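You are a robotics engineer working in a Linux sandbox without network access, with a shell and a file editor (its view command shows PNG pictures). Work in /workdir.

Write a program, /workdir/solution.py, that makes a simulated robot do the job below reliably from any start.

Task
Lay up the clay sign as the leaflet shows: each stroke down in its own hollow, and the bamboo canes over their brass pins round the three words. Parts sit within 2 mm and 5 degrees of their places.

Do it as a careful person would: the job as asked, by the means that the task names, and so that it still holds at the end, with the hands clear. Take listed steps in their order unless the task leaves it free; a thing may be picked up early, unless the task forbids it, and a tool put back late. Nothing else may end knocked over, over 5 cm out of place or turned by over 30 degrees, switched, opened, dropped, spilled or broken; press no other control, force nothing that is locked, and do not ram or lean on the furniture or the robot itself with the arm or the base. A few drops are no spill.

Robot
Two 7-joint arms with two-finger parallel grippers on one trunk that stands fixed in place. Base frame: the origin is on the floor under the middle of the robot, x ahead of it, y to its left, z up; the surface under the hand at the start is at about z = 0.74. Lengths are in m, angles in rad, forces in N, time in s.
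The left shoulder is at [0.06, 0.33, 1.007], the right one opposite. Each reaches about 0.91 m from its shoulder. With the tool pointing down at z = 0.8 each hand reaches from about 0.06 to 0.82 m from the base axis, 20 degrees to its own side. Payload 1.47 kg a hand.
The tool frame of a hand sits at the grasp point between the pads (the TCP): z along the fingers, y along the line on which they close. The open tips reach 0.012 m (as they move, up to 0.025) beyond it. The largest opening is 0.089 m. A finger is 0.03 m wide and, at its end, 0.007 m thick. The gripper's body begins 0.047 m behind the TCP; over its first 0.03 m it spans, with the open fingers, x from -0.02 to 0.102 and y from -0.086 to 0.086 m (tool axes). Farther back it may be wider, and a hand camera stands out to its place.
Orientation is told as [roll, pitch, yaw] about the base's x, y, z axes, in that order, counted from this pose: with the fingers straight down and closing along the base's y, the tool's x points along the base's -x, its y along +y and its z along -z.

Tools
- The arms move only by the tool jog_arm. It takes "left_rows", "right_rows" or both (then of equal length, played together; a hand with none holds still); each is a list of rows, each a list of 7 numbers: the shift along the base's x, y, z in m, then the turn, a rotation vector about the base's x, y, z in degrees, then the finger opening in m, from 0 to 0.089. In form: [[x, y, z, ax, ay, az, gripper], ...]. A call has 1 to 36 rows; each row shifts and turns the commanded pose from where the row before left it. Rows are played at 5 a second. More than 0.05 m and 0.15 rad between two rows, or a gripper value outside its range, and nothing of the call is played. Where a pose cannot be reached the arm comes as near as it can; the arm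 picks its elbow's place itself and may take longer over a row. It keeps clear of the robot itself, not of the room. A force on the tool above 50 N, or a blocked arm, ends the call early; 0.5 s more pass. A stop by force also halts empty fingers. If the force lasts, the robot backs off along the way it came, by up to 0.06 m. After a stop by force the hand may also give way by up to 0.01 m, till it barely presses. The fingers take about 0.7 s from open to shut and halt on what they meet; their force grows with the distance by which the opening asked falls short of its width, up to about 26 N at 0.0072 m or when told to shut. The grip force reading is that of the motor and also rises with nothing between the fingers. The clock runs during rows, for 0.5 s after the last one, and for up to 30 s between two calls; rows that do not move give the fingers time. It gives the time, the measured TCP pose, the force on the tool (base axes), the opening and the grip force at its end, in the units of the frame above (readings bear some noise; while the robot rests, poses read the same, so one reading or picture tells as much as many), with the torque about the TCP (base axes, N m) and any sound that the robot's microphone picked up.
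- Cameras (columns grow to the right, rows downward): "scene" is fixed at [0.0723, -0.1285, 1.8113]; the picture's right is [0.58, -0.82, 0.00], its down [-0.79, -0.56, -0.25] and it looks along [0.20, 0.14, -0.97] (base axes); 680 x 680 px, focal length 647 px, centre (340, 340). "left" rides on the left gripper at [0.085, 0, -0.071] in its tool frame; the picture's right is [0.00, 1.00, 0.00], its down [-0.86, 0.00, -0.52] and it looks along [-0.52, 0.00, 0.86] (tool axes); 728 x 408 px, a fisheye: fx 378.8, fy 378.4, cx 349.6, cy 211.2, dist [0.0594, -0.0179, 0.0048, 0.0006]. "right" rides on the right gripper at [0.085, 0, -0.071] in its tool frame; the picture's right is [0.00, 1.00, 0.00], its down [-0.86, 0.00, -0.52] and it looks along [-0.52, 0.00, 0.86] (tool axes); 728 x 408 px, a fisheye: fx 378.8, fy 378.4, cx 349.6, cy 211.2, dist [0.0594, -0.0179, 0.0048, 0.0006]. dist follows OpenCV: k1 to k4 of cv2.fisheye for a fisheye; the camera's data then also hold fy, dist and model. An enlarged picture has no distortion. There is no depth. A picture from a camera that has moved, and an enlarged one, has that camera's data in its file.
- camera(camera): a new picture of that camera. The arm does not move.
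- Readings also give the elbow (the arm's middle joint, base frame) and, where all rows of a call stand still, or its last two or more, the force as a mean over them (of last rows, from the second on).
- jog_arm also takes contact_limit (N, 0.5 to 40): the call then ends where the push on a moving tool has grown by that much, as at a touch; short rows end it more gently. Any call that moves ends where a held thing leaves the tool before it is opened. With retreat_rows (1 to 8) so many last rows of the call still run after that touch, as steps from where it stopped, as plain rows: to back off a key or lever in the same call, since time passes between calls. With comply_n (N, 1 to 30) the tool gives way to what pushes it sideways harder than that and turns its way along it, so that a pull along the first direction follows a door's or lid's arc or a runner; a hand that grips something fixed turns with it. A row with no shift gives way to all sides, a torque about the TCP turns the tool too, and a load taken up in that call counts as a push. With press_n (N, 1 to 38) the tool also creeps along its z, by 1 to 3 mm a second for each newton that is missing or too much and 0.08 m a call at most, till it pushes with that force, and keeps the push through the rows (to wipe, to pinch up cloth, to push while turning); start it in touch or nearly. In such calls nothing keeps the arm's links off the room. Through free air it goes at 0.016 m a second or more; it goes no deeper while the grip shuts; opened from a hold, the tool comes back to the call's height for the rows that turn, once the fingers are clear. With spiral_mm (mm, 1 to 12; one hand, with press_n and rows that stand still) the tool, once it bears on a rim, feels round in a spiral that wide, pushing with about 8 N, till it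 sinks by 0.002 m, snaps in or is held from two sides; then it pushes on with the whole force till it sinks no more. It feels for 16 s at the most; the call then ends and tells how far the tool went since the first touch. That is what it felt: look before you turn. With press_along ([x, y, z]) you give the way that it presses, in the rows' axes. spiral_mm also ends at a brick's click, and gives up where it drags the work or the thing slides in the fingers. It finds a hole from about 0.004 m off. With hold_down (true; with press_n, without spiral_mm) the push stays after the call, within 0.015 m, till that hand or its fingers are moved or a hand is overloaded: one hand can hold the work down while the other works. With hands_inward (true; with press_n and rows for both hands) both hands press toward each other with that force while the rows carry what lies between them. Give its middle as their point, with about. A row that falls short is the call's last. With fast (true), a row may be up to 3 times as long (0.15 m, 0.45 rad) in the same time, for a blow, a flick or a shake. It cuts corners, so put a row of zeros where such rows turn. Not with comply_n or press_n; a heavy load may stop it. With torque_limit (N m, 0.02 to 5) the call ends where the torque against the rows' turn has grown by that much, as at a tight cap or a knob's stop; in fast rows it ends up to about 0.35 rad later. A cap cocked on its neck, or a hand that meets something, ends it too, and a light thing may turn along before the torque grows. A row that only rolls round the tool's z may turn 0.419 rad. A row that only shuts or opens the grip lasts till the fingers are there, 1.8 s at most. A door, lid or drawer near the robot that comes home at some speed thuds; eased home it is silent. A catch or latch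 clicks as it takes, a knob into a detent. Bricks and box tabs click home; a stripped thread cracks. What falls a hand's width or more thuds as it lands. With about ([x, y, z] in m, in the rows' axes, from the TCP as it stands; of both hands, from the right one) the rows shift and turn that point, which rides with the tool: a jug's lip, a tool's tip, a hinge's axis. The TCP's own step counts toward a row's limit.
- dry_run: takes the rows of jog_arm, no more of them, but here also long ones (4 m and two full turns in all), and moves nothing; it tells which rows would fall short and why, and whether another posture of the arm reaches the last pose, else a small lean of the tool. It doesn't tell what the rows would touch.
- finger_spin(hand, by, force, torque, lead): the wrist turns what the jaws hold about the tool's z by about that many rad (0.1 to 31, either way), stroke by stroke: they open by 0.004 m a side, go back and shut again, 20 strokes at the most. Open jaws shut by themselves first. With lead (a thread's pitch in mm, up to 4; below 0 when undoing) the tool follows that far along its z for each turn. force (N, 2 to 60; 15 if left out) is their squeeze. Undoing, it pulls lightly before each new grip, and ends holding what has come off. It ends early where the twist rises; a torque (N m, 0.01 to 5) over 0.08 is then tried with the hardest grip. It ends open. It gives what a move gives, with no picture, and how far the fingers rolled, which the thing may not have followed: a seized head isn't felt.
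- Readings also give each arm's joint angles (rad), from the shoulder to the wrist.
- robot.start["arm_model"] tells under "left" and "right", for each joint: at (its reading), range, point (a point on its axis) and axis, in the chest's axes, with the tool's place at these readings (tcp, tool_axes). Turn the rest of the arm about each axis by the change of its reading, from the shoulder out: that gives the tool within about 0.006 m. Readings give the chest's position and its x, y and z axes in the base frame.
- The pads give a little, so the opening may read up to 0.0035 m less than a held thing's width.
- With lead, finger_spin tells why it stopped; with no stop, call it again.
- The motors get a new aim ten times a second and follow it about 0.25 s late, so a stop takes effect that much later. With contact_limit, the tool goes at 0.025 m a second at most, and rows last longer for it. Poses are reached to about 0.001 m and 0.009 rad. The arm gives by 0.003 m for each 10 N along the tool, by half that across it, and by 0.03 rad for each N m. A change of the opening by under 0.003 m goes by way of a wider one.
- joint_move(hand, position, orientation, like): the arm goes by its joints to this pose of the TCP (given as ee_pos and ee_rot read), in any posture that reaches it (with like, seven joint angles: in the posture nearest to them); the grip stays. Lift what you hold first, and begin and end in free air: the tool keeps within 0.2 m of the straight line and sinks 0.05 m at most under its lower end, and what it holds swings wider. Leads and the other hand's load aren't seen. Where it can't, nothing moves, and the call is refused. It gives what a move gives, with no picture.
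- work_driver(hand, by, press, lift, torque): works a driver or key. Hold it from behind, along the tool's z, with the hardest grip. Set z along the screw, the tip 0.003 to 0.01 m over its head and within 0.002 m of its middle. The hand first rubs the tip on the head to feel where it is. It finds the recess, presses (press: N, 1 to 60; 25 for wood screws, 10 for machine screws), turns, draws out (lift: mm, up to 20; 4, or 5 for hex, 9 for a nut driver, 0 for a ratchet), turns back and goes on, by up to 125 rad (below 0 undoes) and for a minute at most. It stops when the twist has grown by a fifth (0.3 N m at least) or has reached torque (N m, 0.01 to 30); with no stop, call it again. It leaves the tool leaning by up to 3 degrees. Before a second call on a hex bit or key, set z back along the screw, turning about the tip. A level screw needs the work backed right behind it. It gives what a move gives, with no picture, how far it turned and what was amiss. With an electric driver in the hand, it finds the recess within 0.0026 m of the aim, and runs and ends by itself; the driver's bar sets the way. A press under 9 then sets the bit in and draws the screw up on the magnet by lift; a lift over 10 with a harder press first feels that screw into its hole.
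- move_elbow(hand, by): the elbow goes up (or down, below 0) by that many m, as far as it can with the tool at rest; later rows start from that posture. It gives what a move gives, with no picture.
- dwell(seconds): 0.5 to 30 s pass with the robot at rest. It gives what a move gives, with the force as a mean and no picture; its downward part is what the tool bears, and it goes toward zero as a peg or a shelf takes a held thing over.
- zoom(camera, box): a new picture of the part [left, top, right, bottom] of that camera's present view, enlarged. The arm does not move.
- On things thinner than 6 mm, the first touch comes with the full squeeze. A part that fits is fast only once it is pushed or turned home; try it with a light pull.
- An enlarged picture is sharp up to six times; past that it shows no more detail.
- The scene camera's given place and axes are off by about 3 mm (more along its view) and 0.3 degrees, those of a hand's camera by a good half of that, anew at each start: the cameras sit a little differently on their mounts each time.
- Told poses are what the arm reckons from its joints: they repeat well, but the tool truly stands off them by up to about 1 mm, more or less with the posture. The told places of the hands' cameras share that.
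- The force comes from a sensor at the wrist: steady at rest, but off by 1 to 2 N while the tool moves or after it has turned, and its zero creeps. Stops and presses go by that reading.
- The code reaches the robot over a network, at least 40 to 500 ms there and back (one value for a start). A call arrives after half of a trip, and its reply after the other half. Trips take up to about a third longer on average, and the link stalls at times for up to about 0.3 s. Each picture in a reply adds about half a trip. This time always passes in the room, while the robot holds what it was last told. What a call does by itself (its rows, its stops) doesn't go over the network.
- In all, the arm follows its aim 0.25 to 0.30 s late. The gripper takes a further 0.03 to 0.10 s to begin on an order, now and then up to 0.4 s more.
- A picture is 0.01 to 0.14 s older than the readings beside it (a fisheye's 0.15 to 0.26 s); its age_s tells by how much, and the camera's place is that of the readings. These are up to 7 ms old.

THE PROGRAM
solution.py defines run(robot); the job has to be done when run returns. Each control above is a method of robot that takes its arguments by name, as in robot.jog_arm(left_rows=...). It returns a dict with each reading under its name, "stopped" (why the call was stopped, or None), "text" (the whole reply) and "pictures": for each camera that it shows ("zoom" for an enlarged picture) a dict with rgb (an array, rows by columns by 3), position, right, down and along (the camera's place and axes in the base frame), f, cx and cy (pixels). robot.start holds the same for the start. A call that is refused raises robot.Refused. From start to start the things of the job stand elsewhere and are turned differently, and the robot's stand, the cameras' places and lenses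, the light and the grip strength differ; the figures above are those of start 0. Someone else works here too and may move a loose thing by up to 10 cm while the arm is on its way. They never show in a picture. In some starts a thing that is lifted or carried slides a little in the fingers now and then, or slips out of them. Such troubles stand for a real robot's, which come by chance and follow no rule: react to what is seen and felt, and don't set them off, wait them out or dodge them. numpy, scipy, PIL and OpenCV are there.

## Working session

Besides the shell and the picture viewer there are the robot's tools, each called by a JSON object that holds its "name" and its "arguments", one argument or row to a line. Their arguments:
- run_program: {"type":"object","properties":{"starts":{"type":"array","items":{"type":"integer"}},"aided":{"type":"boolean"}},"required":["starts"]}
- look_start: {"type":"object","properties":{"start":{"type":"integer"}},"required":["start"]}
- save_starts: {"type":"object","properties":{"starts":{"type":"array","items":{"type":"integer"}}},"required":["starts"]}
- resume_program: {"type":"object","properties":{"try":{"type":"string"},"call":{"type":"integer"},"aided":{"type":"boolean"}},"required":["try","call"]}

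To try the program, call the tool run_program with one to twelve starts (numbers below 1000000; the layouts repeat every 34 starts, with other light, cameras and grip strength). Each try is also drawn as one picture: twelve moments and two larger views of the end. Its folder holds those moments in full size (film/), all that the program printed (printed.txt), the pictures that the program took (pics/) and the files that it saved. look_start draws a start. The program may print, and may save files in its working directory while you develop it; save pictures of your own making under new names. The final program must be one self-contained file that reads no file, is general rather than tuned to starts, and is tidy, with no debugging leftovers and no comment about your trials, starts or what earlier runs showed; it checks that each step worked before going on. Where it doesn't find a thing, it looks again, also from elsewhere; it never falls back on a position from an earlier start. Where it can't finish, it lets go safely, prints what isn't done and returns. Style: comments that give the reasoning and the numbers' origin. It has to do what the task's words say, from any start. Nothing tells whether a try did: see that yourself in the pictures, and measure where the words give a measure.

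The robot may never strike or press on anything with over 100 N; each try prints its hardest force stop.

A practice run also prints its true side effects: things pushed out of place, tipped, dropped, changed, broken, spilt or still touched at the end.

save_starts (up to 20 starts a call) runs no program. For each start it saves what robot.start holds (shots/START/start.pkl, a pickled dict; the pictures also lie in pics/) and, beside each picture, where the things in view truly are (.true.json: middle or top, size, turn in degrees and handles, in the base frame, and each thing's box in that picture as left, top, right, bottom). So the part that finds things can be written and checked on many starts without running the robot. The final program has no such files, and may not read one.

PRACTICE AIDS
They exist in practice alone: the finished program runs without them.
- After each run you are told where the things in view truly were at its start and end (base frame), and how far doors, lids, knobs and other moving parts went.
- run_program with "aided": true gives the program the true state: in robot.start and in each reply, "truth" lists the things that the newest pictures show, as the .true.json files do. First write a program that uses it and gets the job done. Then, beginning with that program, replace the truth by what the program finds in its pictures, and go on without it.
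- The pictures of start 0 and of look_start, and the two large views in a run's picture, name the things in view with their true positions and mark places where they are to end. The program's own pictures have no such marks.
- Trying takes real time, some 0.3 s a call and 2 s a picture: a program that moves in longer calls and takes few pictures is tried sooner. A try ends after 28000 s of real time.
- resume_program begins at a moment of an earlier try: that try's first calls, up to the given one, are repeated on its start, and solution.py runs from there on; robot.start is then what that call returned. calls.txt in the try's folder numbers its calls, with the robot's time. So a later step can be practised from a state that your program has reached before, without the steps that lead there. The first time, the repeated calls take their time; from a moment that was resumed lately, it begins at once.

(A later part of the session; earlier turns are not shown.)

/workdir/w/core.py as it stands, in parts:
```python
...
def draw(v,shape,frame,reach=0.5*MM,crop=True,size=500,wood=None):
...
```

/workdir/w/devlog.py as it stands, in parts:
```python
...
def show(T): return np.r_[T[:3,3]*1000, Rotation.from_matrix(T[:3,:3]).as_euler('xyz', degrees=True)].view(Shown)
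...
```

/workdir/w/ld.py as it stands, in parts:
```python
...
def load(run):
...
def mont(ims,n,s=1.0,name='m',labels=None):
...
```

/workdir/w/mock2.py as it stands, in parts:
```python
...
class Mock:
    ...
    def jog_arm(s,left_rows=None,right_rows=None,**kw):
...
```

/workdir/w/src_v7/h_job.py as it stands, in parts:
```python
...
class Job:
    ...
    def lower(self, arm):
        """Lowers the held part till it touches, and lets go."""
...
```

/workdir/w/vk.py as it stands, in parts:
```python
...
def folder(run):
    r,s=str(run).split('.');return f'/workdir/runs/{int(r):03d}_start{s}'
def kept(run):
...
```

```bash
cd /workdir/w; ls -d ../*022* ../runs/* 2>/dev/null | tail -5; cat lg.py; cat t29.py; cat vk.py | head -40
```

```text
../runs/022_start30615
../runs/022_start30616
../runs/022_start30619
../runs/022_start30623
../runs/022_start30627
import sys,re
# lg.py run name [maxlines]: log sections of one part
r,s=sys.argv[1].split('.');on=False;n=0
for l in open(f'/workdir/runs/{int(r):03d}_start{s}/log.txt'):
    if '=====' in l: on=sys.argv[2] in l
    if on and not re.search('lacks|straightened|posture|elbow|doubt',l) and int(l.split()[0])>=int((sys.argv[4:] or [0])[0]):
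        print(l.rstrip().replace(' stroke','').replace('; looking again','')[:135]);n+=1
        if n>=int((sys.argv[3:] or [99])[0]): break
import pickle,sys,numpy as np
r,s=sys.argv[1].split('.')
T=pickle.load(open(f'/workdir/runs/{int(r):03d}_start{s}/track.pkl','rb'))
now=0
for k,kw,x in T:
    now=x['time']=x.get('time',now)
    if float(sys.argv[2])<=x['time']<=float(sys.argv[3]):
        t=[l for l in x['text'].split('\n') if not l.startswith(('left_','right_','time','chest'))]
        print(round(x['time'],1),k,{a:(len(b) if isinstance(b,list) else b) for a,b in kw.items()},' '.join(t)[:400])
from core import *
import sys,pickle,json,os
def named(n): return n and [s for s in SHAPES if s.name==n][0]
def folder(run):
    r,s=str(run).split('.');return f'/workdir/runs/{int(r):03d}_start{s}'
def kept(run):
    d=folder(run)
    K=pickle.load(open(d+'/kept.pkl','rb'))
    J={}
    for f in glob.glob(d+'/pics/*.json'):
        if 'true' in f: continue
        j=json.load(open(f));J[(tuple(np.round(j['position'],4)),j['cx'],j['cy'],j.get('age_s'))]=f[:-4]+'png'
    def view(m):
        (pic,mount,wood,tool,width,n),screens=m
        f=J[(tuple(np.round(pic['position'],4)),pic['cx'],pic['cy'],pic['age_s'])]
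        v=View(dict(pic,rgb=cv2.imread(f)[:,:,::-1]),mount if np.ndim(mount)==2 else told_pose(pic)@pose(mount),wood);v.screens=[Screen(p,Convex(P),d) for p,P,d in screens];v.tool=tool;v.n=n;v.width=width;v.file=f
        return v
    for k in K:
        k['shape']=named(k['shape']);k['n']=k['views'][-1][0][5];k['get']=lambda k=k:[view(m) for m in k['views']]
    return K
if __name__=='__main__':
    # vk.py ncols size  run:n|tag,... [full]
    ims=[];lab=[];size=int(sys.argv[2])
    for a in sys.argv[3:]:
      if ':' not in a: continue
      run,sel=a.split(':');sel=sel.split(',')
      for k in kept(run):
        if str(k['n']) in sel or k['tag'] in sel:
            for v in k['get']():
                if k['shape']: ims.append(draw(v,k['shape'],k['prior' if 'prior' in sys.argv else 'pose'],size=size,crop='full' not in sys.argv))
                else: ims.append(cv2.resize(np.clip(v.rgb,0,255).astype(np.uint8),None,fx=size/728,fy=size/728,interpolation=cv2.INTER_AREA))
                lab.append(f"{run}:{v.n} {k['tag']}")
    mont(ims,int(sys.argv[1]),labels=lab)
```

```bash
cd /workdir/w; awk '$1>=298 && $1<=655' ../runs/022_start30600/log.txt | grep -v -E 'straightened|posture|elbow' | cut -c1-130 | sed 's/ stroke//'
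```

```text
300 in place? short blue p0.89/72 gap 1.1 #68
300 ===== long red try 0
306 inspect 0.97 free 0.7/0.5 flat 1.1 by 3  [396.5 -234.1 753.6 0 0 41.1]  #70
306 plan right w11.7 c0.93 spin71 [8.2 29.3 23.2 0 0 -90.9]
313 closed 11.9 of 11.7 [0.4 -0.2 -0.5 -0.2 0.2 -0.3]
319 sight s0.98/272 p0.86/44 2.8 0.8 moved [0 0.4 0 0 0 -0.6]  #71
324 tap  short -0.2 [0 -0.1 0.2 -0.1 0.3 0.1]
330 in place? long red p0.90/83 gap 0.7 #72
330 ===== curved red try 0
336 inspect 0.76 free 8.3/1.1 flat 7.7 by 3  [280.3 -308.5 747.3 0 0 -112.8]  #74
336 plan right w8.6 c1.53 spin182 [-14.9 19.2 23.4 0 0 -62.4]
343 closed 8.9 of 8.6 [0.7 -0.8 -0.6 0 0 0]
344 set down at [480 -140 751.8 0 0 -112.8]
355 ===== curved red try 0
359 inspect 0.86 free 4.2/0.6 flat 4.5 by 1  [481.1 -140.3 754 0 0 -114.9]  #76
359 plan right w12.9 c0.75 spin177 [-2.3 1.3 23.2 0 0 -37.7]
366 closed 13.2 of 12.9 [-0.5 0.3 -0.1 0 0.1 -0.1]
369 sight s0.99/145 p0.93/72 2.5 1.5 moved [0.6 0 0 0 0 1.2]  #77
374 tap  short 0.5 [0.4 0.8 -0.5 0 -0.1 -0.1]
381 in place? curved red p0.97/71 gap 0.7 #78
381 ===== short red try 0
395 inspect 1.00 free 0.5/0.1 flat 0.6 by 3  [394.9 477.6 753.8 0 0 106.1]  #80
395 plan left w12.4 c0.98 spin54 [-0.7 1.3 23.2 0 0 -136.1]
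402 closed 12.7 of 12.4 [-0.1 0.1 -0.6 -0.1 0 -0.4]
412 sight s0.95/161 p1.00/31 0.3 0.2 moved [-0.2 0 0 0 0 0.2]  #81
417 tap  short -0.4 [0 -0.2 0.4 -0.3 0.1 0]
423 in place? short red p0.94/65 gap 0.6 #82
423 ===== drop red try 0
432 inspect 0.98 free 1.2/0.5 flat 1.2 by 9  [268.9 -251.5 753.7 0 0 124.2]  #84
432 plan right w17.2 c1.00 spin231 [-8.3 -2.5 23.2 0 0 23.6]
441 inspect 0.99 free 0.9/0.5 flat 1.0 by 1  [269.1 -250.3 753.8 0 0 124.4]  #86
441 plan right w17.2 c1.00 spin231 [-8.3 -2.5 23.2 0 0 23.6]
449 closed 17.5 of 17.2 [-0.4 0 -0.9 0 -0.2 0]
455 sight s0.89/218 p1.00/33 0.1 0.0 moved [-0.1 0 0 0 0 0.1]  #87
460 tap  short -0.2 [-0.1 0.4 0.2 0 -0.1 0.3]
466 in place? drop red p0.86/65 gap 0.4 #88
466 ===== short cane try 0
476 inspect 0.89 free 2.5/0.1 flat 2.8 by 4  [360.6 255 753.8 0 0 -90]  #90
476 plan left w12.0 c0.20 spin256 [0 0 21.2 0 0 -180]
483 closed 12.4 of 12.0 [-0.6 0.2 0.1 0.1 0.1 -0.3]
488 sight s0.97/183 p0.92/179 2.8 2.8 moved [0.1 0 0 0 0 0.1]  #91
494 tap  short 1.2 [0.3 0 -1.2 -0.2 -0.2 -0.1]
500 in place? short cane p0.78/197 gap 1.2 #92
500 ===== short cane try 0
507 inspect 0.95 free 2.2/0.1 flat 2.2 by 4  [361.1 110.6 754.2 0 0 -90.1]  #94
507 plan left w12.0 c0.80 spin230 [33.3 0 21.2 0 0 -180]
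515 closed 11.9 of 12.0 [-0.2 -0.5 0 0.4 0.1 0]
520 sight s0.97/317 p0.88/115 4.5 3.6 moved [0.5 -0.1 0 0 0 0]  #95
526 tap  short 1.0 [-0.2 0.9 -1 0.3 0.2 0.1]
532 in place? short cane p0.91/174 gap 0.6 #96
532 ===== short cane try 0
538 inspect 0.95 free 1.9/0.1 flat 2.0 by 5  [360.8 -33.3 753.9 0 0 -90.1]  #98
538 plan left w12.0 c0.20 spin220 [0 0 21.2 0 0 -180]
545 closed 12.4 of 12.0 [0.3 -0.3 -0.5 0.5 -0.1 0.1]
550 sight s0.94/392 p0.90/185 3.2 3.3 moved [0.7 0 0 0 0 0]  #99
556 tap  short 1.2 [0.3 -0.1 -1.2 -0.1 0 0.2]
562 in place? short cane p0.86/189 gap 0.9 #100
562 ===== short cane try 0
567 inspect 0.94 free 1.8/0.3 flat 2.0 by 7  [264.8 -164.4 754.2 0 0 -49.4]  #102
567 plan left w12.0 c0.20 spin162 [0 0 21.2 0 0 -180]
574 closed 11.9 of 12.0 [0.5 0.7 -0.4 0.3 -0.3 0]
578 sight s0.98/179 p0.92/180 2.5 2.6 moved [0.5 -0.1 0 0 0 0]  #103
584 tap  short 0.4 [0.9 0.1 -0.4 0.1 0.1 0.2]
590 in place? short cane p0.88/294 gap 0.5 #104
590 ===== long cane try 0
597 inspect 0.90 free 2.9/0.8 flat 3.2 by 4  [314.7 112.9 754.1 0 0 -89.8]  #106
597 plan left w12.0 c0.29 spin52 [-17.2 0 21.2 0 0 0]
603 closed 11.9 of 12.0 [0.5 -0.1 -0.7 -0.2 0.2 -0.2]
610 sight s0.97/266 p0.91/181 3.3 3.3 moved [0.3 -0.3 0 0 0 0.1]  #107
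616 tap  short 0.3 [-0.1 0 -0.3 -0.5 -0.2 0.1]
622 ===== long cane try 0
627 inspect 0.94 free 2.4/0.7 flat 2.3 by 5  [269.1 105.9 754.7 0 0 90.3]  #110
627 plan left w12.0 c0.29 spin45 [17.2 0 21.2 0 0 -180]
633 closed 11.9 of 12.0 [-0.3 -0.3 -0.3 0.1 0.1 -0.1]
637 sight s0.94/233 p0.91/171 3.4 3.2 moved [0 0 0 0 0 0]  #111
644 tap  short 1.1 [0.3 0.5 -1.1 0 0.1 0.3]
653 in place? curved blue p0.57/70 gap 1.9 #114
653 in place? short blue p0.26/58 gap 4.4 #114
653 in place? long cane p0.71/461 gap 1.7 #114
653 ===== short blue try 0
```

```bash
cd /workdir/w; export OMP_NUM_THREADS=1 OPENBLAS_NUM_THREADS=1; python vk.py 5 360 22.30600:87,88,91,92,95,96,99,100,103,104,107,108,111,112,114 full; ls -la m.png
```

```text
-rw-r--r-- 1 agent agent 6228677 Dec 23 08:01 m.png
```

View /workdir/w/m.png

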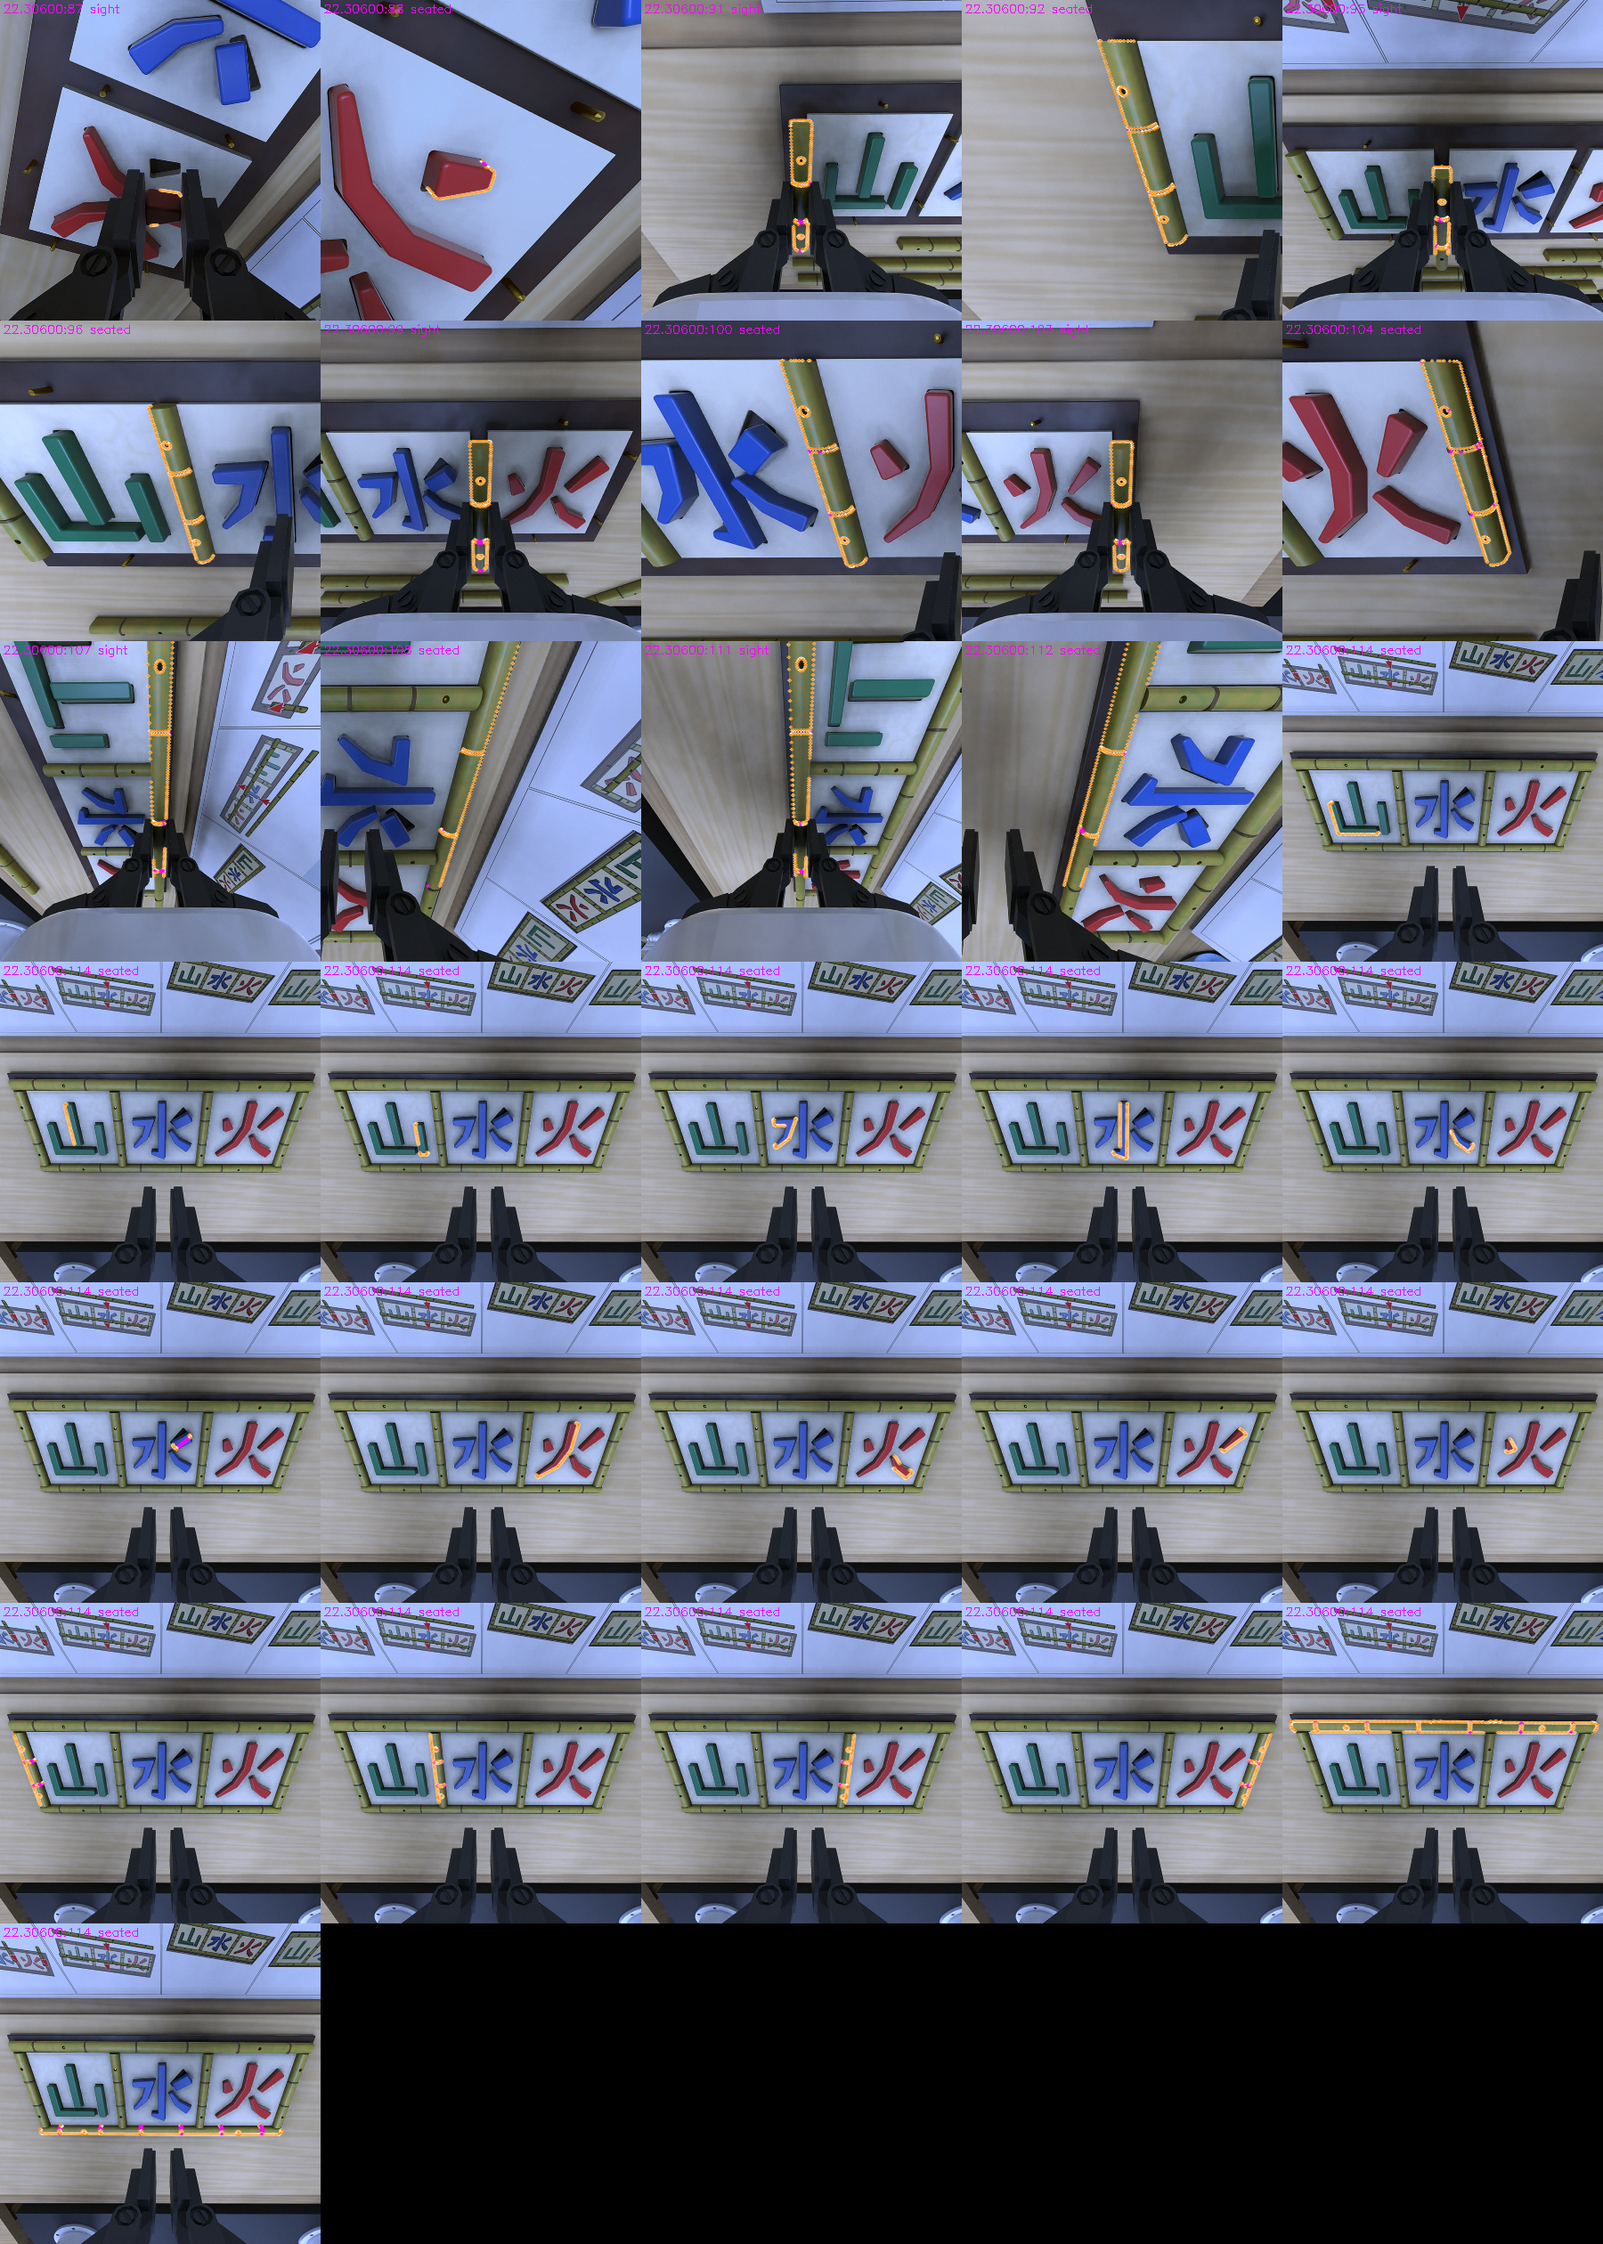

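```bash
cd /workdir/w; export OMP_NUM_THREADS=1 OPENBLAS_NUM_THREADS=1; python vk.py 4 400 22.30600:67,68,71,72,77,78,81,82 full; ls -la m.png; cat src/e_arm.py
```

```text
-rw-r--r-- 1 agent agent 1816730 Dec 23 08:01 m.png

# ---------------------------------------------------------------------------
# The arms
# ---------------------------------------------------------------------------

DOWNWARD = pose(axes=np.diag([-1, 1, -1]))
# From the arm model: the links from joint to joint, the kink in the forearm,
# and how far joint 6 is behind and beside the TCP.
UPPER_ARM, FOREARM, FOREARM_KINK = 0.298, 0.351, 0.222
WRIST_BEHIND, WRIST_BESIDE = 0.247, 0.076
FOLDED, STRETCHED = 0.15, 0.641  # from the shoulder to joint 6: 0.134 and 0.649 less margins
FINGER_HALF, FINGER_THICK = 15.7 * MM, 7.25 * MM
PAD_INSET = 1.1 * MM  # from a finger's edges to its rubber
WIDEST = 0.089
STRIDE = 0.04  # a row through free air
STILL = np.zeros(6)  # a row that doesn't move


class Hitch(Exception):
    """A step did not go as planned; the job lets go, looks again and tries anew."""


def tip_reach(opening):
    """How far the fingertips stand beyond the TCP; they swing forward as they close."""
    return np.interp(opening / MM, (25, 40, 60, 75, 89), (24.7, 23.7, 20.5, 16.8, 12)) * MM


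def hand_boxes(opening):
    """Boxes (low and high corner, tool frame) round a hand, measured by the other's camera."""
    gap, tip, half, thick = np.array([opening / 2, tip_reach(opening), FINGER_HALF,
                                      FINGER_THICK]) / MM
    finger = np.array([((-half, gap, -15), (half, gap + thick, tip)),
                       ((-7, gap, -15), (7, gap + 13.5, tip - 9)),  # its back
                       ((-14, gap + 8, -30), (14, gap + 35, -15)),  # its links
                       ((-14, 0, -47), (14, gap + 50, -30))])
    body = [((-25, -52, -140), (25, 52, -47)),
            ((-57, -45, -260), (45, 45, -80)),   # plug and wrist
            ((25, -15, -100), (110, 15, -65))]   # camera
    return np.vstack([finger, np.sort(finger * (1, -1, 1), axis=1), body]) * MM


@lru_cache
def hand_points(opening):
    """Points along the edges of those boxes."""
    lattice = np.indices((9, 9, 9)).reshape(3, -1).T / 8
    lattice = lattice[(lattice % 1 == 0).sum(1) >= 2]
    return np.vstack([low + lattice * (high - low) for low, high in hand_boxes(opening)])


def hand_clearance(tool, opening, points):
    """The distance from a hand to the nearest of some points; below zero if one is inside."""
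    low, high = hand_boxes(opening).swapaxes(0, 1)
    local = carry(inverse(tool), points)[:, None]
    beyond = np.maximum(low - local, local - high)
    return (length(np.maximum(beyond, 0)) + np.minimum(beyond.max(2), 0)).min(initial=1.0)


class Arm:
    """One arm with its gripper and camera. `readings` is shared with the other arm."""

    def __init__(self, robot, side, readings):
        self.robot, self.side, self.readings = robot, side, readings
        self.outward = 1 if side == "left" else -1
        self.shoulder = readings["chest position"] + np.dot(
            readings["arm_model"][side]["point"][0], readings["chest axes"])
        self.columns = self.shoulder[:2] * [(1, 1), (1, -1)]  # its own, and the other arm's
        self.opening = min(self.width, WIDEST)
        self.load, self.load_width = None, 0  # the part in the fingers, posed in the tool frame
        self.wood = np.ones(3)
        self.read_tool()
        picture = readings["pictures"][side]
        self.lens = View(picture, inverse(self.tool) @ told_pose(picture))  # in the tool frame

    def read_tool(self):
        axes = Rotation.from_euler("xyz", self.readings[self.side + "_ee_rot"]).as_matrix()
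        self.tool = pose(self.readings[self.side + "_ee_pos"], axes) @ DOWNWARD

    @property
    def width(self):
        return self.readings[self.side + "_gripper_width"]

    def forearm(self, tool):
        """With the elbow on top, the directions up the forearm and square to it, outward."""
        x, y, z = carry(tool, -WRIST_BEHIND * Z) - self.shoulder
        outward, out = unit(np.array([x, y, 0])), np.hypot(x, y) - WRIST_BESIDE
        span = np.hypot(out, z)
        cosine = (span ** 2 + FOREARM ** 2 - UPPER_ARM ** 2) / (2 * span * FOREARM)
        rise = np.arccos(min(cosine, 1)) + FOREARM_KINK - np.arctan2(z, out)
        return np.sin(rise) * Z - np.cos(rise) * outward, np.cos(rise) * Z + np.sin(rise) * outward

    def spin(self, tool):
        """The tool's roll from where its camera faces the forearm and joint 7 is at its ends."""
        x, y, _ = self.forearm(tool)[0] @ tool[:3, :3]
        return np.arctan2(-y, x) % (2 * np.pi)

    def unspun(self, tool):
        return tool @ turn(-self.spin(tool) * Z)

    def reaches(self, tool):
        """Within reach, off the arms' columns and out of the parked other arm's way.

        The wrist stays bent outward; if it went straight, joints 5 and 7 would whirl.
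        """
        wrist = carry(self.unspun(tool), (WRIST_BESIDE, 0, -WRIST_BEHIND))
        outermost = carry(tool, [(0, 0, 0), (0.09, 0, -0.08), -WRIST_BEHIND * Z])[:, :2]
        least = [(0.15, 0.15, 0), (0.13, 0.13, 0.2)]  # for fingers, camera and wrist
        along, outward = np.dot(self.forearm(tool), -tool[:3, 2])
        return (FOLDED < length(wrist - self.shoulder) < STRETCHED
                and (length(outermost - self.columns[:, None]) > least).all()
                and self.outward * tool[1, 3] > -0.22
                and along < np.cos(20 * DEG) and outward > 0
                and abs(self.spin(tool) - np.pi) < 165 * DEG)

    def strain(self, tool):
        """A cost for being near the wrist's limits."""
        return (max(abs(self.spin(tool) - np.pi) - 135 * DEG, 0)
                + max(0.45 + self.forearm(tool)[1] @ tool[:3, 2], 0))

    def effort(self, start, end):
        """That, and a cost for the way there."""
        return (self.strain(end) + 0.3 * length(end[:3, 3] - start[:3, 3])
                + 0.1 * abs(self.spin(end) - self.spin(start)))

    def way(self, stops, step):
        """Poses along straight lines through some stops, rolling as joint 7 allows."""
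        way = [stops[0]]
        for start, end in zip(stops, stops[1:]):
            shift = end[:3, 3] - start[:3, 3]
            swing = turn_between(self.unspun(start), self.unspun(end))
            roll = self.spin(end) - self.spin(start)
            count = int(max(length(shift) / step, length(swing + roll * start[:3, 2]) / 0.14)) + 1
            way += [pose(share * shift) @ turn(share * swing, start[:3, 3]) @ start
                    @ turn(share * roll * Z) for share in np.arange(1, count + 1) / count]
        return way

    def rows(self, targets, step):
        way = self.way([self.tool, *targets], step)
        return [np.r_[(end - start)[:3, 3], turn_between(start, end) / DEG]
                for start, end in zip(way, way[1:])]

    def call(self, control, **arguments):
        try:
            self.readings.update(getattr(self.robot, control)(**arguments))
        except self.robot.Refused as refusal:
            raise Hitch(f"{control} was refused ({refusal})") from refusal
        self.read_tool()
        return self.readings

    def play(self, rows, **options):
        """Plays the rows; returns why they were stopped, if they were."""
        rows = [np.r_[row, self.opening].tolist() for row in rows]
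        for first in range(0, len(rows), 36):
            batch = {self.side + "_rows": rows[first:first + 36]}
            if self.call("jog_arm", **batch, **options)["stopped"]:
                if "as much as was asked" not in self.readings["stopped"]: log("STOPPED", self.side, self.readings["stopped"][:150])  # DEV
                return self.readings["stopped"]
        return None

    def move(self, *targets, step=STRIDE, rest=2):
        """Through free air. The arm lags and creeps, so it rests for some rows at the end."""
        stopped = self.play(self.rows(targets, step) + [STILL] * rest)
        log_posture(self)  # DEV
        if stopped or length(self.tool[:3, 3] - targets[-1][:3, 3]) > 6 * MM:
            log(show(self.tool), show(targets[-1]), np.array(self.readings[self.side + "_joint angles"]))  # DEV
            raise Hitch(stopped or f"the {self.side} arm fell short")

    def feel(self, *targets, step, force=4):
        """Goes on till something is touched. Returns how far short of the end that was."""
        self.play(self.rows(targets, step), contact_limit=force)
        return (targets[-1][:3, 3] - self.tool[:3, 3]) @ targets[-1][:3, 2]

    @property
    def twist(self):
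        """Rows let the elbow drift aside; from 1.5 rad on, joint 1 runs out of range."""
        return abs(self.readings[self.side + "_joint angles"][2])

    def lift_elbow(self):
        if 0.5 < self.twist < np.pi / 2:
            was = self.twist  # DEV
            with suppress(Hitch):
                self.call("move_elbow", hand=self.side, by=0.3)
                self.play([STILL] * 2)  # a stretched arm drags the tool along; rows bring it back
            if self.twist > 0.5: log(f"elbow {self.side} {was:.1f} -> {self.twist:.1f}")  # DEV

    def straighten(self):
        """Brings the elbow back on top from any twist. The hand strays by some 50 mm on the way."""
        x, y, _ = carry(self.tool, -WRIST_BEHIND * Z) - self.shoulder
        heading, roll = self.outward * np.array([-np.arctan2(y, x), np.pi - self.spin(self.tool)])
        with suppress(Hitch):
            self.call("joint_move", hand=self.side, position=self.readings[self.side + "_ee_pos"],
                      orientation=self.readings[self.side + "_ee_rot"],
                      like=[float(heading), 0, 0, 2, 0, 1, float(roll)])
        log("straightened", self.side, np.array(self.readings[self.side + "_joint angles"]))  # DEV

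    def grip(self, opening):
        self.opening = min(opening, WIDEST)
        self.play([STILL] * 2)

    def view(self, picture):
        return View(picture, self.tool @ self.lens.pose, self.wood).behind(self.screens())

    def screens(self):
        return [Screen(self.tool, Convex(corners(low - 0.5 * MM, high + 0.5 * MM)))
                for low, high in hand_boxes(self.width)[:-2]]

    def past_load(self, view):
        """The view without what the held part hides."""
        shells = self.load.shape.shells if self.load else []
        return view.behind(Screen(self.tool @ self.load.pose, shell) for shell in shells)

    def picture(self):
        picture = self.call("camera", camera=self.side)["pictures"][self.side]
        return self.past_load(self.view(picture))

    def zoom(self, points, margin):
        """An enlarged picture of the points and of `margin` round them."""
        local = carry(inverse(self.tool), points)
        pixels = np.clip(self.lens.project(local), 0, self.lens.size)
        border = margin * self.lens.focal[0] / length(local - self.lens.eye).min()
        half = np.maximum(np.ptp(pixels, axis=0) / 2 + border, 60)  # sixfold at the most
        middle = (pixels.min(0) + pixels.max(0)) / 2
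        box = np.clip([middle - half, middle + half], 0, self.lens.size).ravel().tolist()
        return self.view(self.call("zoom", camera=self.side, box=box)["pictures"]["zoom"])

    def calibrate(self):
        """Finds how the camera sits on its mount from the edges of the hand's own fingers.

        At 40 mm opening their outline lies 15 mm before the tool's axis and ends 22 mm out.
        Dark things behind them mislead, so the hand rolls on and the brightest of
        each pixel is kept, till two rounds agree.
        """
        self.grip(40 * MM)
        side = self.width / 2 + FINGER_THICK
        edges = [((15 * MM, way * side, z * MM), way * Y, Z)
                 for way in (-1, 1) for z in range(5, 20)]
        edges += [((15 * MM, way * (side - y * MM), 22 * MM), Z, Y)
                  for way in (-1, 1) for y in np.linspace(1.5, 5, 8)]
        edges = [np.array(column) for column in zip(*edges)]
        roll = turn(np.copysign(25 * DEG, np.pi - self.spin(self.tool)) * Z)
        brightest, last_place = 0, np.inf
        for _ in range(6):
            self.move(self.tool @ roll)
            view = self.zoom(carry(self.tool, edges[0]), 8 * MM)
            view.rgb = brightest = np.maximum(view.rgb, brightest)
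            view.screens = []
            fit = Fit([(partial(edge_gaps, edges, "black", 0), SHARP)], self.tool, [view], 4 * MM,
                      spread=(2 * MM, 0))
            mount = inverse(fit.pose) @ view.pose
            log("mount", self.side, show(inverse(self.tool) @ fit.pose), f"{fit.agreement:.2f}")  # DEV
            if fit.agreement > 0.8 and length(mount[:3, 3] - last_place) < 0.5 * MM:
                self.lens.pose = mount
                return
            last_place = mount[:3, 3]
        print(f"The {self.side} camera keeps its told place: its fingers can't be made out.")
```

View /workdir/w/m.png

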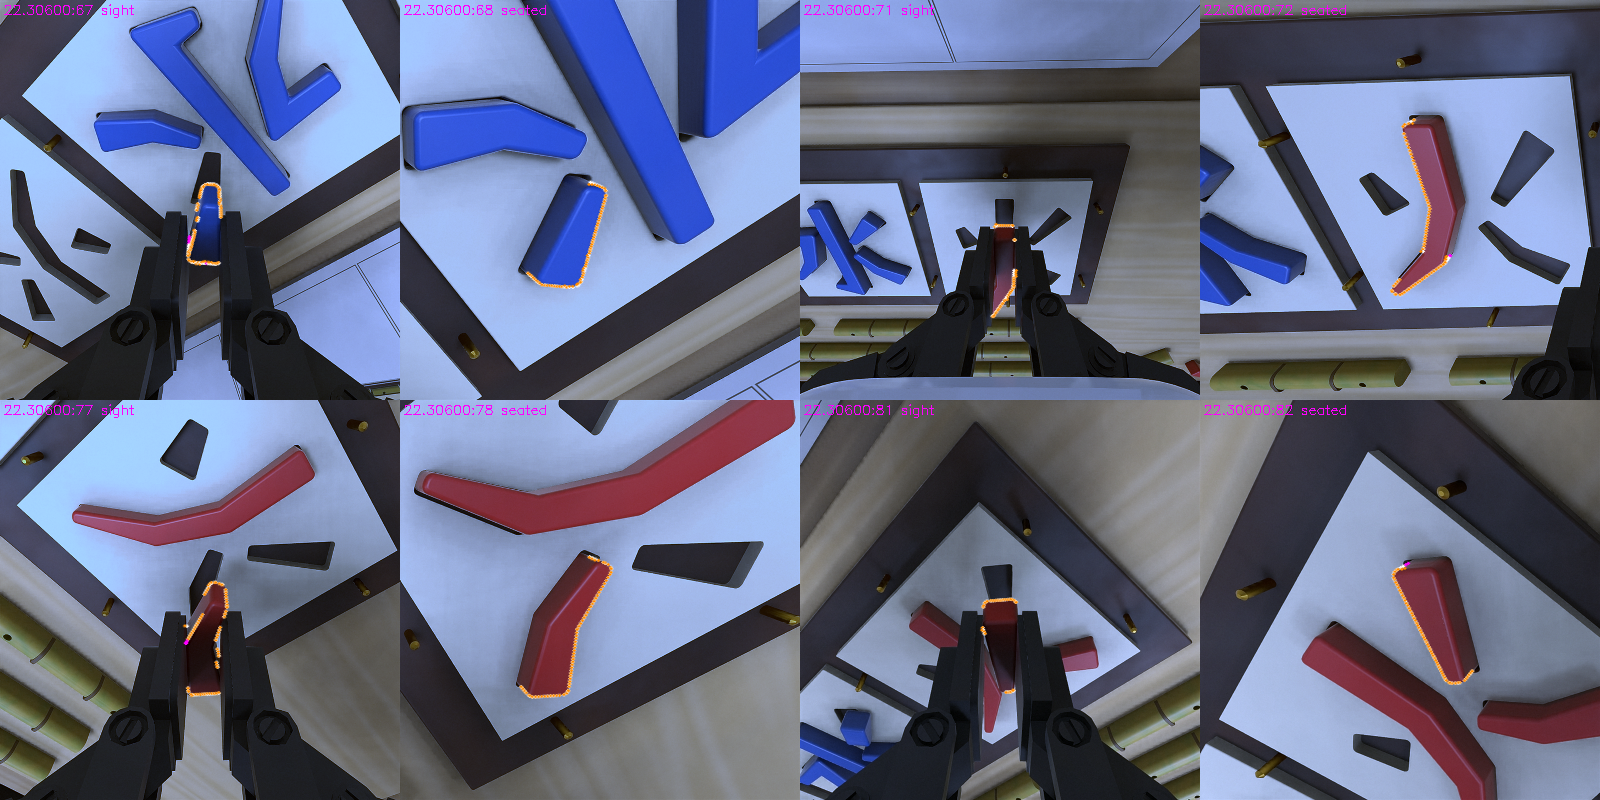

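```bash
cd /workdir/w; export OMP_NUM_THREADS=1 OPENBLAS_NUM_THREADS=1; cat > t50.py <<'E'
from vk import *
K=kept('22.30600')
ims=[];lab=[]
sb=[k for k in K if k['n']==68][0]
for k in K:
    if k['n'] in (68,71,72,81):
        v=k['get']()[-1]
        ims.append(draw(v,sb['shape'],sb['prior'],size=400,crop=True));lab.append(str(k['n']))
mont(ims,4,labels=lab)
T=pickle.load(open(folder('22.30600')+'/track.pkl','rb'))
print(show(sb['prior']) if 'show' in globals() else sb['prior'][:3,3])
for k,kw,x in T:
    if 294<=x.get('time',0)<=331:
        print(round(x['time'],1),k,{a:(len(b) if isinstance(b,list) else b) for a,b in kw.items()},np.round(np.array(x.get('right_ee_pos',[0]))*1000,1),np.round(np.degrees(x.get('right_ee_rot',[0]))),x.get('right_ft_force'),x.get('right_gripper_width'),[l for l in x['text'].split('\n') if 'sound' in l.lower() or 'heard' in l.lower()])
E
python t50.py
```

```text
[499.6   82.46 759.84  -0.    -0.   -90.17]
294.8 jog_arm {'right_rows': 10, 'contact_limit': 6} [504.4  76.9 782.8] [ -0.   0. -42.] [-0.5, -0.3, 1.6] 0.0127 []
295.7 jog_arm {'right_rows': 1} [504.4  77.1 784. ] [ -0.   0. -42.] [0.2, 0.0, -0.1] 0.0127 []
296.8 jog_arm {'right_rows': 2} [504.1  77.3 784. ] [  0.   0. -43.] [0.0, 0.1, -0.1] 0.0157 []
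298.7 jog_arm {'right_rows': 6} [504.2  76.5 829.2] [  0.   0. -43.] [0.0, 0.0, -0.2] 0.0157 []
300.4 jog_arm {'right_rows': 5} [472.2  -2.6 829. ] [  0.   0. -43.] [0.3, 0.0, -0.5] 0.0157 []
304.1 jog_arm {'right_rows': 10} [ 339.6 -279.2  825. ] [ -1.  -1. -49.] [0.1, 0.1, -0.2] 0.0197 []
306.2 jog_arm {'right_rows': 6} [ 382.1 -204.4  823.5] [ -1.  -1. -50.] [0.1, 0.0, -0.3] 0.0197 []
309.3 jog_arm {'right_rows': 7, 'contact_limit': 4} [ 383.7 -206.9  790.2] [  0.  -0. -50.] [-0.1, 0.0, 0.3] 0.0197 []
311.8 jog_arm {'right_rows': 9, 'contact_limit': 4} [ 383.2 -206.8  777.2] [  0.  -0. -50.] [-0.1, 0.1, 0.1] 0.0197 []
313.1 jog_arm {'right_rows': 2} [ 383.  -206.5  777.3] [  0.   0. -50.] [-0.1, 0.0, -0.1] 0.0119 []
314.6 jog_arm {'right_rows': 4} [ 383.2 -206.5  826.8] [  0.   0. -50.] [-0.2, 0.0, -0.5] 0.0119 []
319.1 jog_arm {'right_rows': 19} [508.3 -16.5 817.7] [ -0.   0. 179.] [-0.3, -0.2, -0.4] 0.0119 []
321.4 jog_arm {'right_rows': 5} [508.8 -15.5 796. ] [ -0.   0. 178.] [-0.4, -0.2, -0.3] 0.0119 []
324.1 jog_arm {'right_rows': 10, 'contact_limit': 6} [507.8 -15.9 783.6] [  0.   0. 178.] [0.8, 0.8, 1.4] 0.0119 []
324.9 jog_arm {'right_rows': 1} [507.  -16.2 784.1] [  0.   0. 178.] [0.4, 0.6, -0.3] 0.0119 []
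326.0 jog_arm {'right_rows': 2} [507.  -15.9 785.5] [  0.   0. 178.] [0.1, 0.2, -0.1] 0.0149 []
327.9 jog_arm {'right_rows': 6} [506.3 -16.6 830.1] [  0.   0. 178.] [0.1, 0.1, -0.4] 0.0149 []
329.6 jog_arm {'right_rows': 5} [474.7 -94.9 829.5] [  0.   0. 178.] [0.2, 0.0, -0.2] 0.0149 []
```

View /workdir/w/m.png

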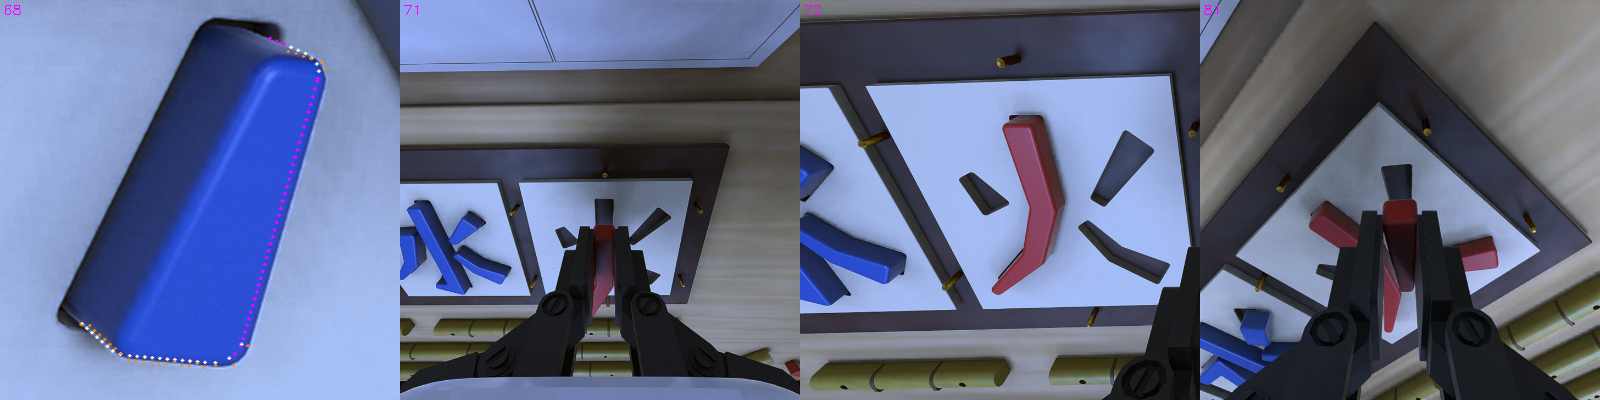

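```bash
cd /workdir/w; export OMP_NUM_THREADS=1 OPENBLAS_NUM_THREADS=1; cat > t51.py <<'E'
import pickle,sys,numpy as np
np.set_printoptions(suppress=True,linewidth=200)
r,s=sys.argv[1].split('.')
T=pickle.load(open(f'/workdir/runs/{int(r):03d}_start{s}/track.pkl','rb'))
for k,kw,x in T:
    if float(sys.argv[2])<=x.get('time',0)<=float(sys.argv[3]):
        side=kw.get('hand') or ('left' if 'left_rows' in kw else 'right')
        t=[l for l in x['text'].split('\n') if not l.startswith(('left_','right_','time','chest'))]
        print(round(x['time'],1),k[:4],side[0],len(kw.get(side+'_rows',[])),'CL' if 'contact_limit' in kw else '',np.round(np.array(x[side+'_ee_pos'])*1000),np.round(np.degrees(x[side+'_ee_rot'])),x[side+'_ft_force'],x[side+'_gripper_width'],np.round(x[side+'_joint angles'],1),' '.join(t)[20:90] if 'all' in sys.argv else '')
E
python t51.py 22.30600 366 413; grep -n -i -E 'sound|thud|click' ../runs/022_start30600/*.txt | head
```

```text
367.4 jog_ r 4  [ 483. -139.  825.] [   0.    0. -153.] [-0.1, 0.1, -0.2] 0.0132 [ 0.2  0.2  0.2  2.2 -0.1  0.7  0. ] 
369.4 jog_ r 6  [452. -40. 815.] [   0.    1. -128.] [0.0, 0.0, 0.0] 0.0132 [ 0.3  0.3  0.3  2.2 -0.2  0.7 -0.2] 
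371.4 jog_ r 4  [451. -41. 796.] [  -0.   -0. -127.] [0.1, 0.0, -0.1] 0.0132 [ 0.3  0.3  0.3  2.2 -0.2  0.7 -0.2] 
374.5 jog_ r 10 CL [452. -42. 784.] [   0.    0. -127.] [0.2, 0.5, 0.8] 0.0132 [ 0.3  0.4  0.3  2.2 -0.2  0.6 -0.2] 
375.4 jog_ r 1  [451. -42. 785.] [   0.    0. -127.] [1.3, 2.1, -0.6] 0.0132 [ 0.3  0.4  0.3  2.2 -0.2  0.6 -0.2] 
377.0 jog_ r 2  [451. -42. 785.] [   0.    0. -127.] [0.0, 0.3, 0.0] 0.0165 [ 0.3  0.4  0.3  2.2 -0.2  0.6 -0.2] 
379.0 jog_ r 6  [451. -42. 830.] [   0.    0. -127.] [-0.1, 0.2, -0.1] 0.0165 [ 0.3  0.3  0.4  2.2 -0.1  0.7 -0.2] 
380.7 jog_ r 5  [369. -18. 829.] [   0.    0. -127.] [0.1, 0.0, 0.1] 0.0165 [ 0.4  0.1  0.4  2.3 -0.1  0.7 -0.1] 
386.5 jog_ r 14  [ 320. -430.  987.] [  0.   0. 167.] [0.0, -0.1, -0.5] 0.0165 [-0.2 -0.7 -0.1  2.6 -0.1  1.3 -0.1] 
393.2 jog_ l 30  [460. 531. 819.] [  0.   1. -30.] [-0.2, 0.5, 0.0] 0.0208 [-0.6  0.2  0.1  2.3 -0.   0.7  2.2] 
395.4 jog_ l 6  [392. 478. 821.] [  0.   1. -30.] [-0.2, 0.5, 0.2] 0.0208 [-0.5 -0.1  0.1  2.6  0.   0.6  2.2] 
398.3 jog_ l 6 CL [393. 476. 791.] [  0.   0. -30.] [0.2, -0.1, 0.1] 0.0208 [-0.5  0.   0.1  2.6 -0.   0.5  2.2] 
400.8 jog_ l 9 CL [394. 477. 778.] [  0.   0. -30.] [-0.1, 0.0, 0.0] 0.0208 [-0.5  0.1  0.1  2.6 -0.   0.5  2.2] 
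402.1 jog_ l 2  [394. 477. 778.] [  0.   0. -30.] [0.0, 0.0, 0.0] 0.0127 [-0.5  0.1  0.1  2.6 -0.   0.5  2.2] 
403.6 jog_ l 4  [394. 477. 824.] [  0.   0. -30.] [0.1, 0.0, -0.1] 0.0127 [-0.5 -0.1  0.1  2.6  0.   0.6  2.2] 
409.8 jog_ l 27  [497. -48. 816.] [ -0.  -0. 133.] [0.3, 0.5, 0.0] 0.0127 [ 0.1  0.7  0.7  1.7 -0.5  0.9  0.2] 
411.1 move l 0  [497. -48. 816.] [ -0.  -0. 133.] [0.0, 0.5, 0.0] 0.0127 [ 0.4  0.6  0.3  1.8 -0.2  0.9  0. ] 
412.2 jog_ l 2  [497. -48. 816.] [ -0.  -0. 133.] [0.1, 0.4, 0.0] 0.0127 [ 0.4  0.6  0.3  1.8 -0.2  0.9  0. ] 
```

```bash
cd /workdir/w; awk '{ if ($0 ~ /(^| )(3[6-9][0-9]|40[0-9]|41[0-2])\.[0-9]/) print substr($0,1,70)}' ../runs/022_start30600/calls.txt | tail -32; ls ../runs/022_start30600/film; cat ../runs/022_start30600/printed.txt | head -20
```

```text
227 362.1 s jog_arm
228 364.6 s jog_arm
229 365.9 s jog_arm
230 367.4 s jog_arm
231 369.4 s jog_arm
232 369.5 s zoom
233 371.4 s jog_arm
234 374.5 s jog_arm
235 375.4 s jog_arm
236 377.0 s jog_arm
237 379.0 s jog_arm
238 380.7 s jog_arm
239 380.9 s zoom
240 386.5 s jog_arm
241 393.2 s jog_arm
242 393.4 s zoom
243 395.4 s jog_arm
244 395.5 s zoom
245 398.3 s jog_arm
246 400.8 s jog_arm
247 402.1 s jog_arm
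248 403.6 s jog_arm
249 409.8 s jog_arm
250 411.1 s move_elbow
251 412.2 s jog_arm
252 412.3 s zoom
00_0s.png
01_36s.png
02_84s.png
03_122s.png
04_173s.png
05_245s.png
06_377s.png
07_522s.png
08_646s.png
09_764s.png
10_947s.png
11_1096s.png
real 1404 cpu 192 pictures 191
The sign is laid up.
```

```bash
cd /workdir/w; python - <<'E'
import pickle
T=pickle.load(open('/workdir/runs/022_start30600/track.pkl','rb'))
rows=[kw for k,kw,x in T if abs(x.get('time',0)-409.8)<0.06][0]
open('/workdir/solution.py','w').write(f'''
def show(robot, tag):
    r = robot.camera(camera="scene")
    for t in r["truth"]:
        if "blue" in str(t.get("name")): print(tag, t.get("name"), t.get("middle"), t.get("turn"))
def run(robot):
    show(robot, "before")
    r = robot.jog_arm(**{rows!r})
    print(r["text"][:200])
    show(robot, "after")
''')
import numpy as np
print(np.round(rows['left_rows'][:3],4))
E
```

```text
[[ 4.1000e-03 -2.1000e-02 -3.0000e-04  2.9000e-03  1.3200e-02 -7.8729e+00
   0.0000e+00]
 [ 4.1000e-03 -2.1000e-02 -3.0000e-04  3.0000e-03  1.2800e-02 -7.8729e+00
   0.0000e+00]
 [ 4.1000e-03 -2.1000e-02 -3.0000e-04  2.9000e-03  1.2300e-02 -7.8729e+00
   0.0000e+00]]
```

{"name": "resume_program", "arguments": {
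  "try": "022_start30600",
  "call": 248,
  "aided": true
}}

```text
start 30600: the program ran to its end; ended at 410 s after 3 calls; force stops 0; side effects: stroke red short is still touched; picture: runs/023_start30600/film.png
truly, at the start (base frame, m): three-square sign middle [0.475, 0.11, 0.756], turned -90.0 degrees; long straight green stroke middle [0.321, 0.448, 0.753], turned -16.0 degrees; angled green stroke middle [0.594, 0.472, 0.75], turned -37.0 degrees; short straight green stroke middle [0.639, 0.384, 0.747], turned 139.0 degrees; hooked blue stroke middle [0.36, -0.166, 0.753], turned -94.0 degrees; angled blue stroke middle [0.426, 0.37, 0.753], turned 22.0 degrees; short blue stroke middle [0.468, -0.27, 0.753], turned 13.0 degrees; curved blue stroke middle [0.515, 0.42, 0.753], turned 108.0 degrees; drop red stroke middle [0.265, -0.252, 0.753], turned 124.0 degrees; short red stroke middle [0.395, 0.478, 0.753], turned 106.0 degrees; long curved red stroke middle [0.388, -0.241, 0.753], turned 41.0 degrees; curved red stroke middle [0.282, -0.309, 0.747], turned -112.0 degrees; short bamboo cane middle [0.36, 0.255, 0.753], turned -90.0 degrees; short bamboo cane middle [0.36, 0.11, 0.753], turned -90.0 degrees; short bamboo cane middle [0.36, -0.035, 0.753], turned -90.0 degrees; short bamboo cane middle [0.262, -0.166, 0.753], turned 130.0 degrees
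truly, at the end (base frame, m): three-square sign middle [0.475, 0.11, 0.756], turned -90.0 degrees; long straight green stroke middle [0.485, 0.236, 0.76], turned -90.0 degrees; angled green stroke middle [0.463, 0.243, 0.76], turned -90.0 degrees; short straight green stroke middle [0.463, 0.2, 0.76], turned 90.0 degrees; hooked blue stroke middle [0.474, 0.115, 0.76], turned -90.0 degrees; angled blue stroke middle [0.473, 0.135, 0.76], turned -91.0 degrees; short blue stroke middle [0.493, 0.079, 0.764], turned -56.0 degrees; curved blue stroke middle [0.461, 0.081, 0.76], turned -91.0 degrees; drop red stroke middle [0.268, -0.25, 0.754], turned 124.0 degrees; short red stroke middle [0.496, -0.048, 0.792], turned -91.0 degrees; long curved red stroke middle [0.477, 0.002, 0.761], turned -90.0 degrees; curved red stroke middle [0.452, -0.042, 0.761], turned -90.0 degrees; short bamboo cane middle [0.361, 0.255, 0.753], turned -90.0 degrees; short bamboo cane middle [0.361, 0.11, 0.753], turned -90.0 degrees; short bamboo cane middle [0.361, -0.034, 0.754], turned -90.0 degrees; short bamboo cane middle [0.265, -0.165, 0.754], turned 131.0 degrees
before hooked blue stroke None None
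before angled blue stroke None None
before short blue stroke None None
before curved blue stroke None None
time: 409.9
left_ee_pos: [0.4971, -0.0483, 0.8164]
left_ee_rot: [-0.007, -0.005, 2.331]
left_ft_force: [0.0, 0.5, 0.1]
left_mean force: [0.33, 0.27, -0.09]
left_moment: [-0.05, -0.06, -0.01]
left_grip
after hooked blue stroke None None
after angled blue stroke None None
after short blue stroke None None
after curved blue stroke None None
```

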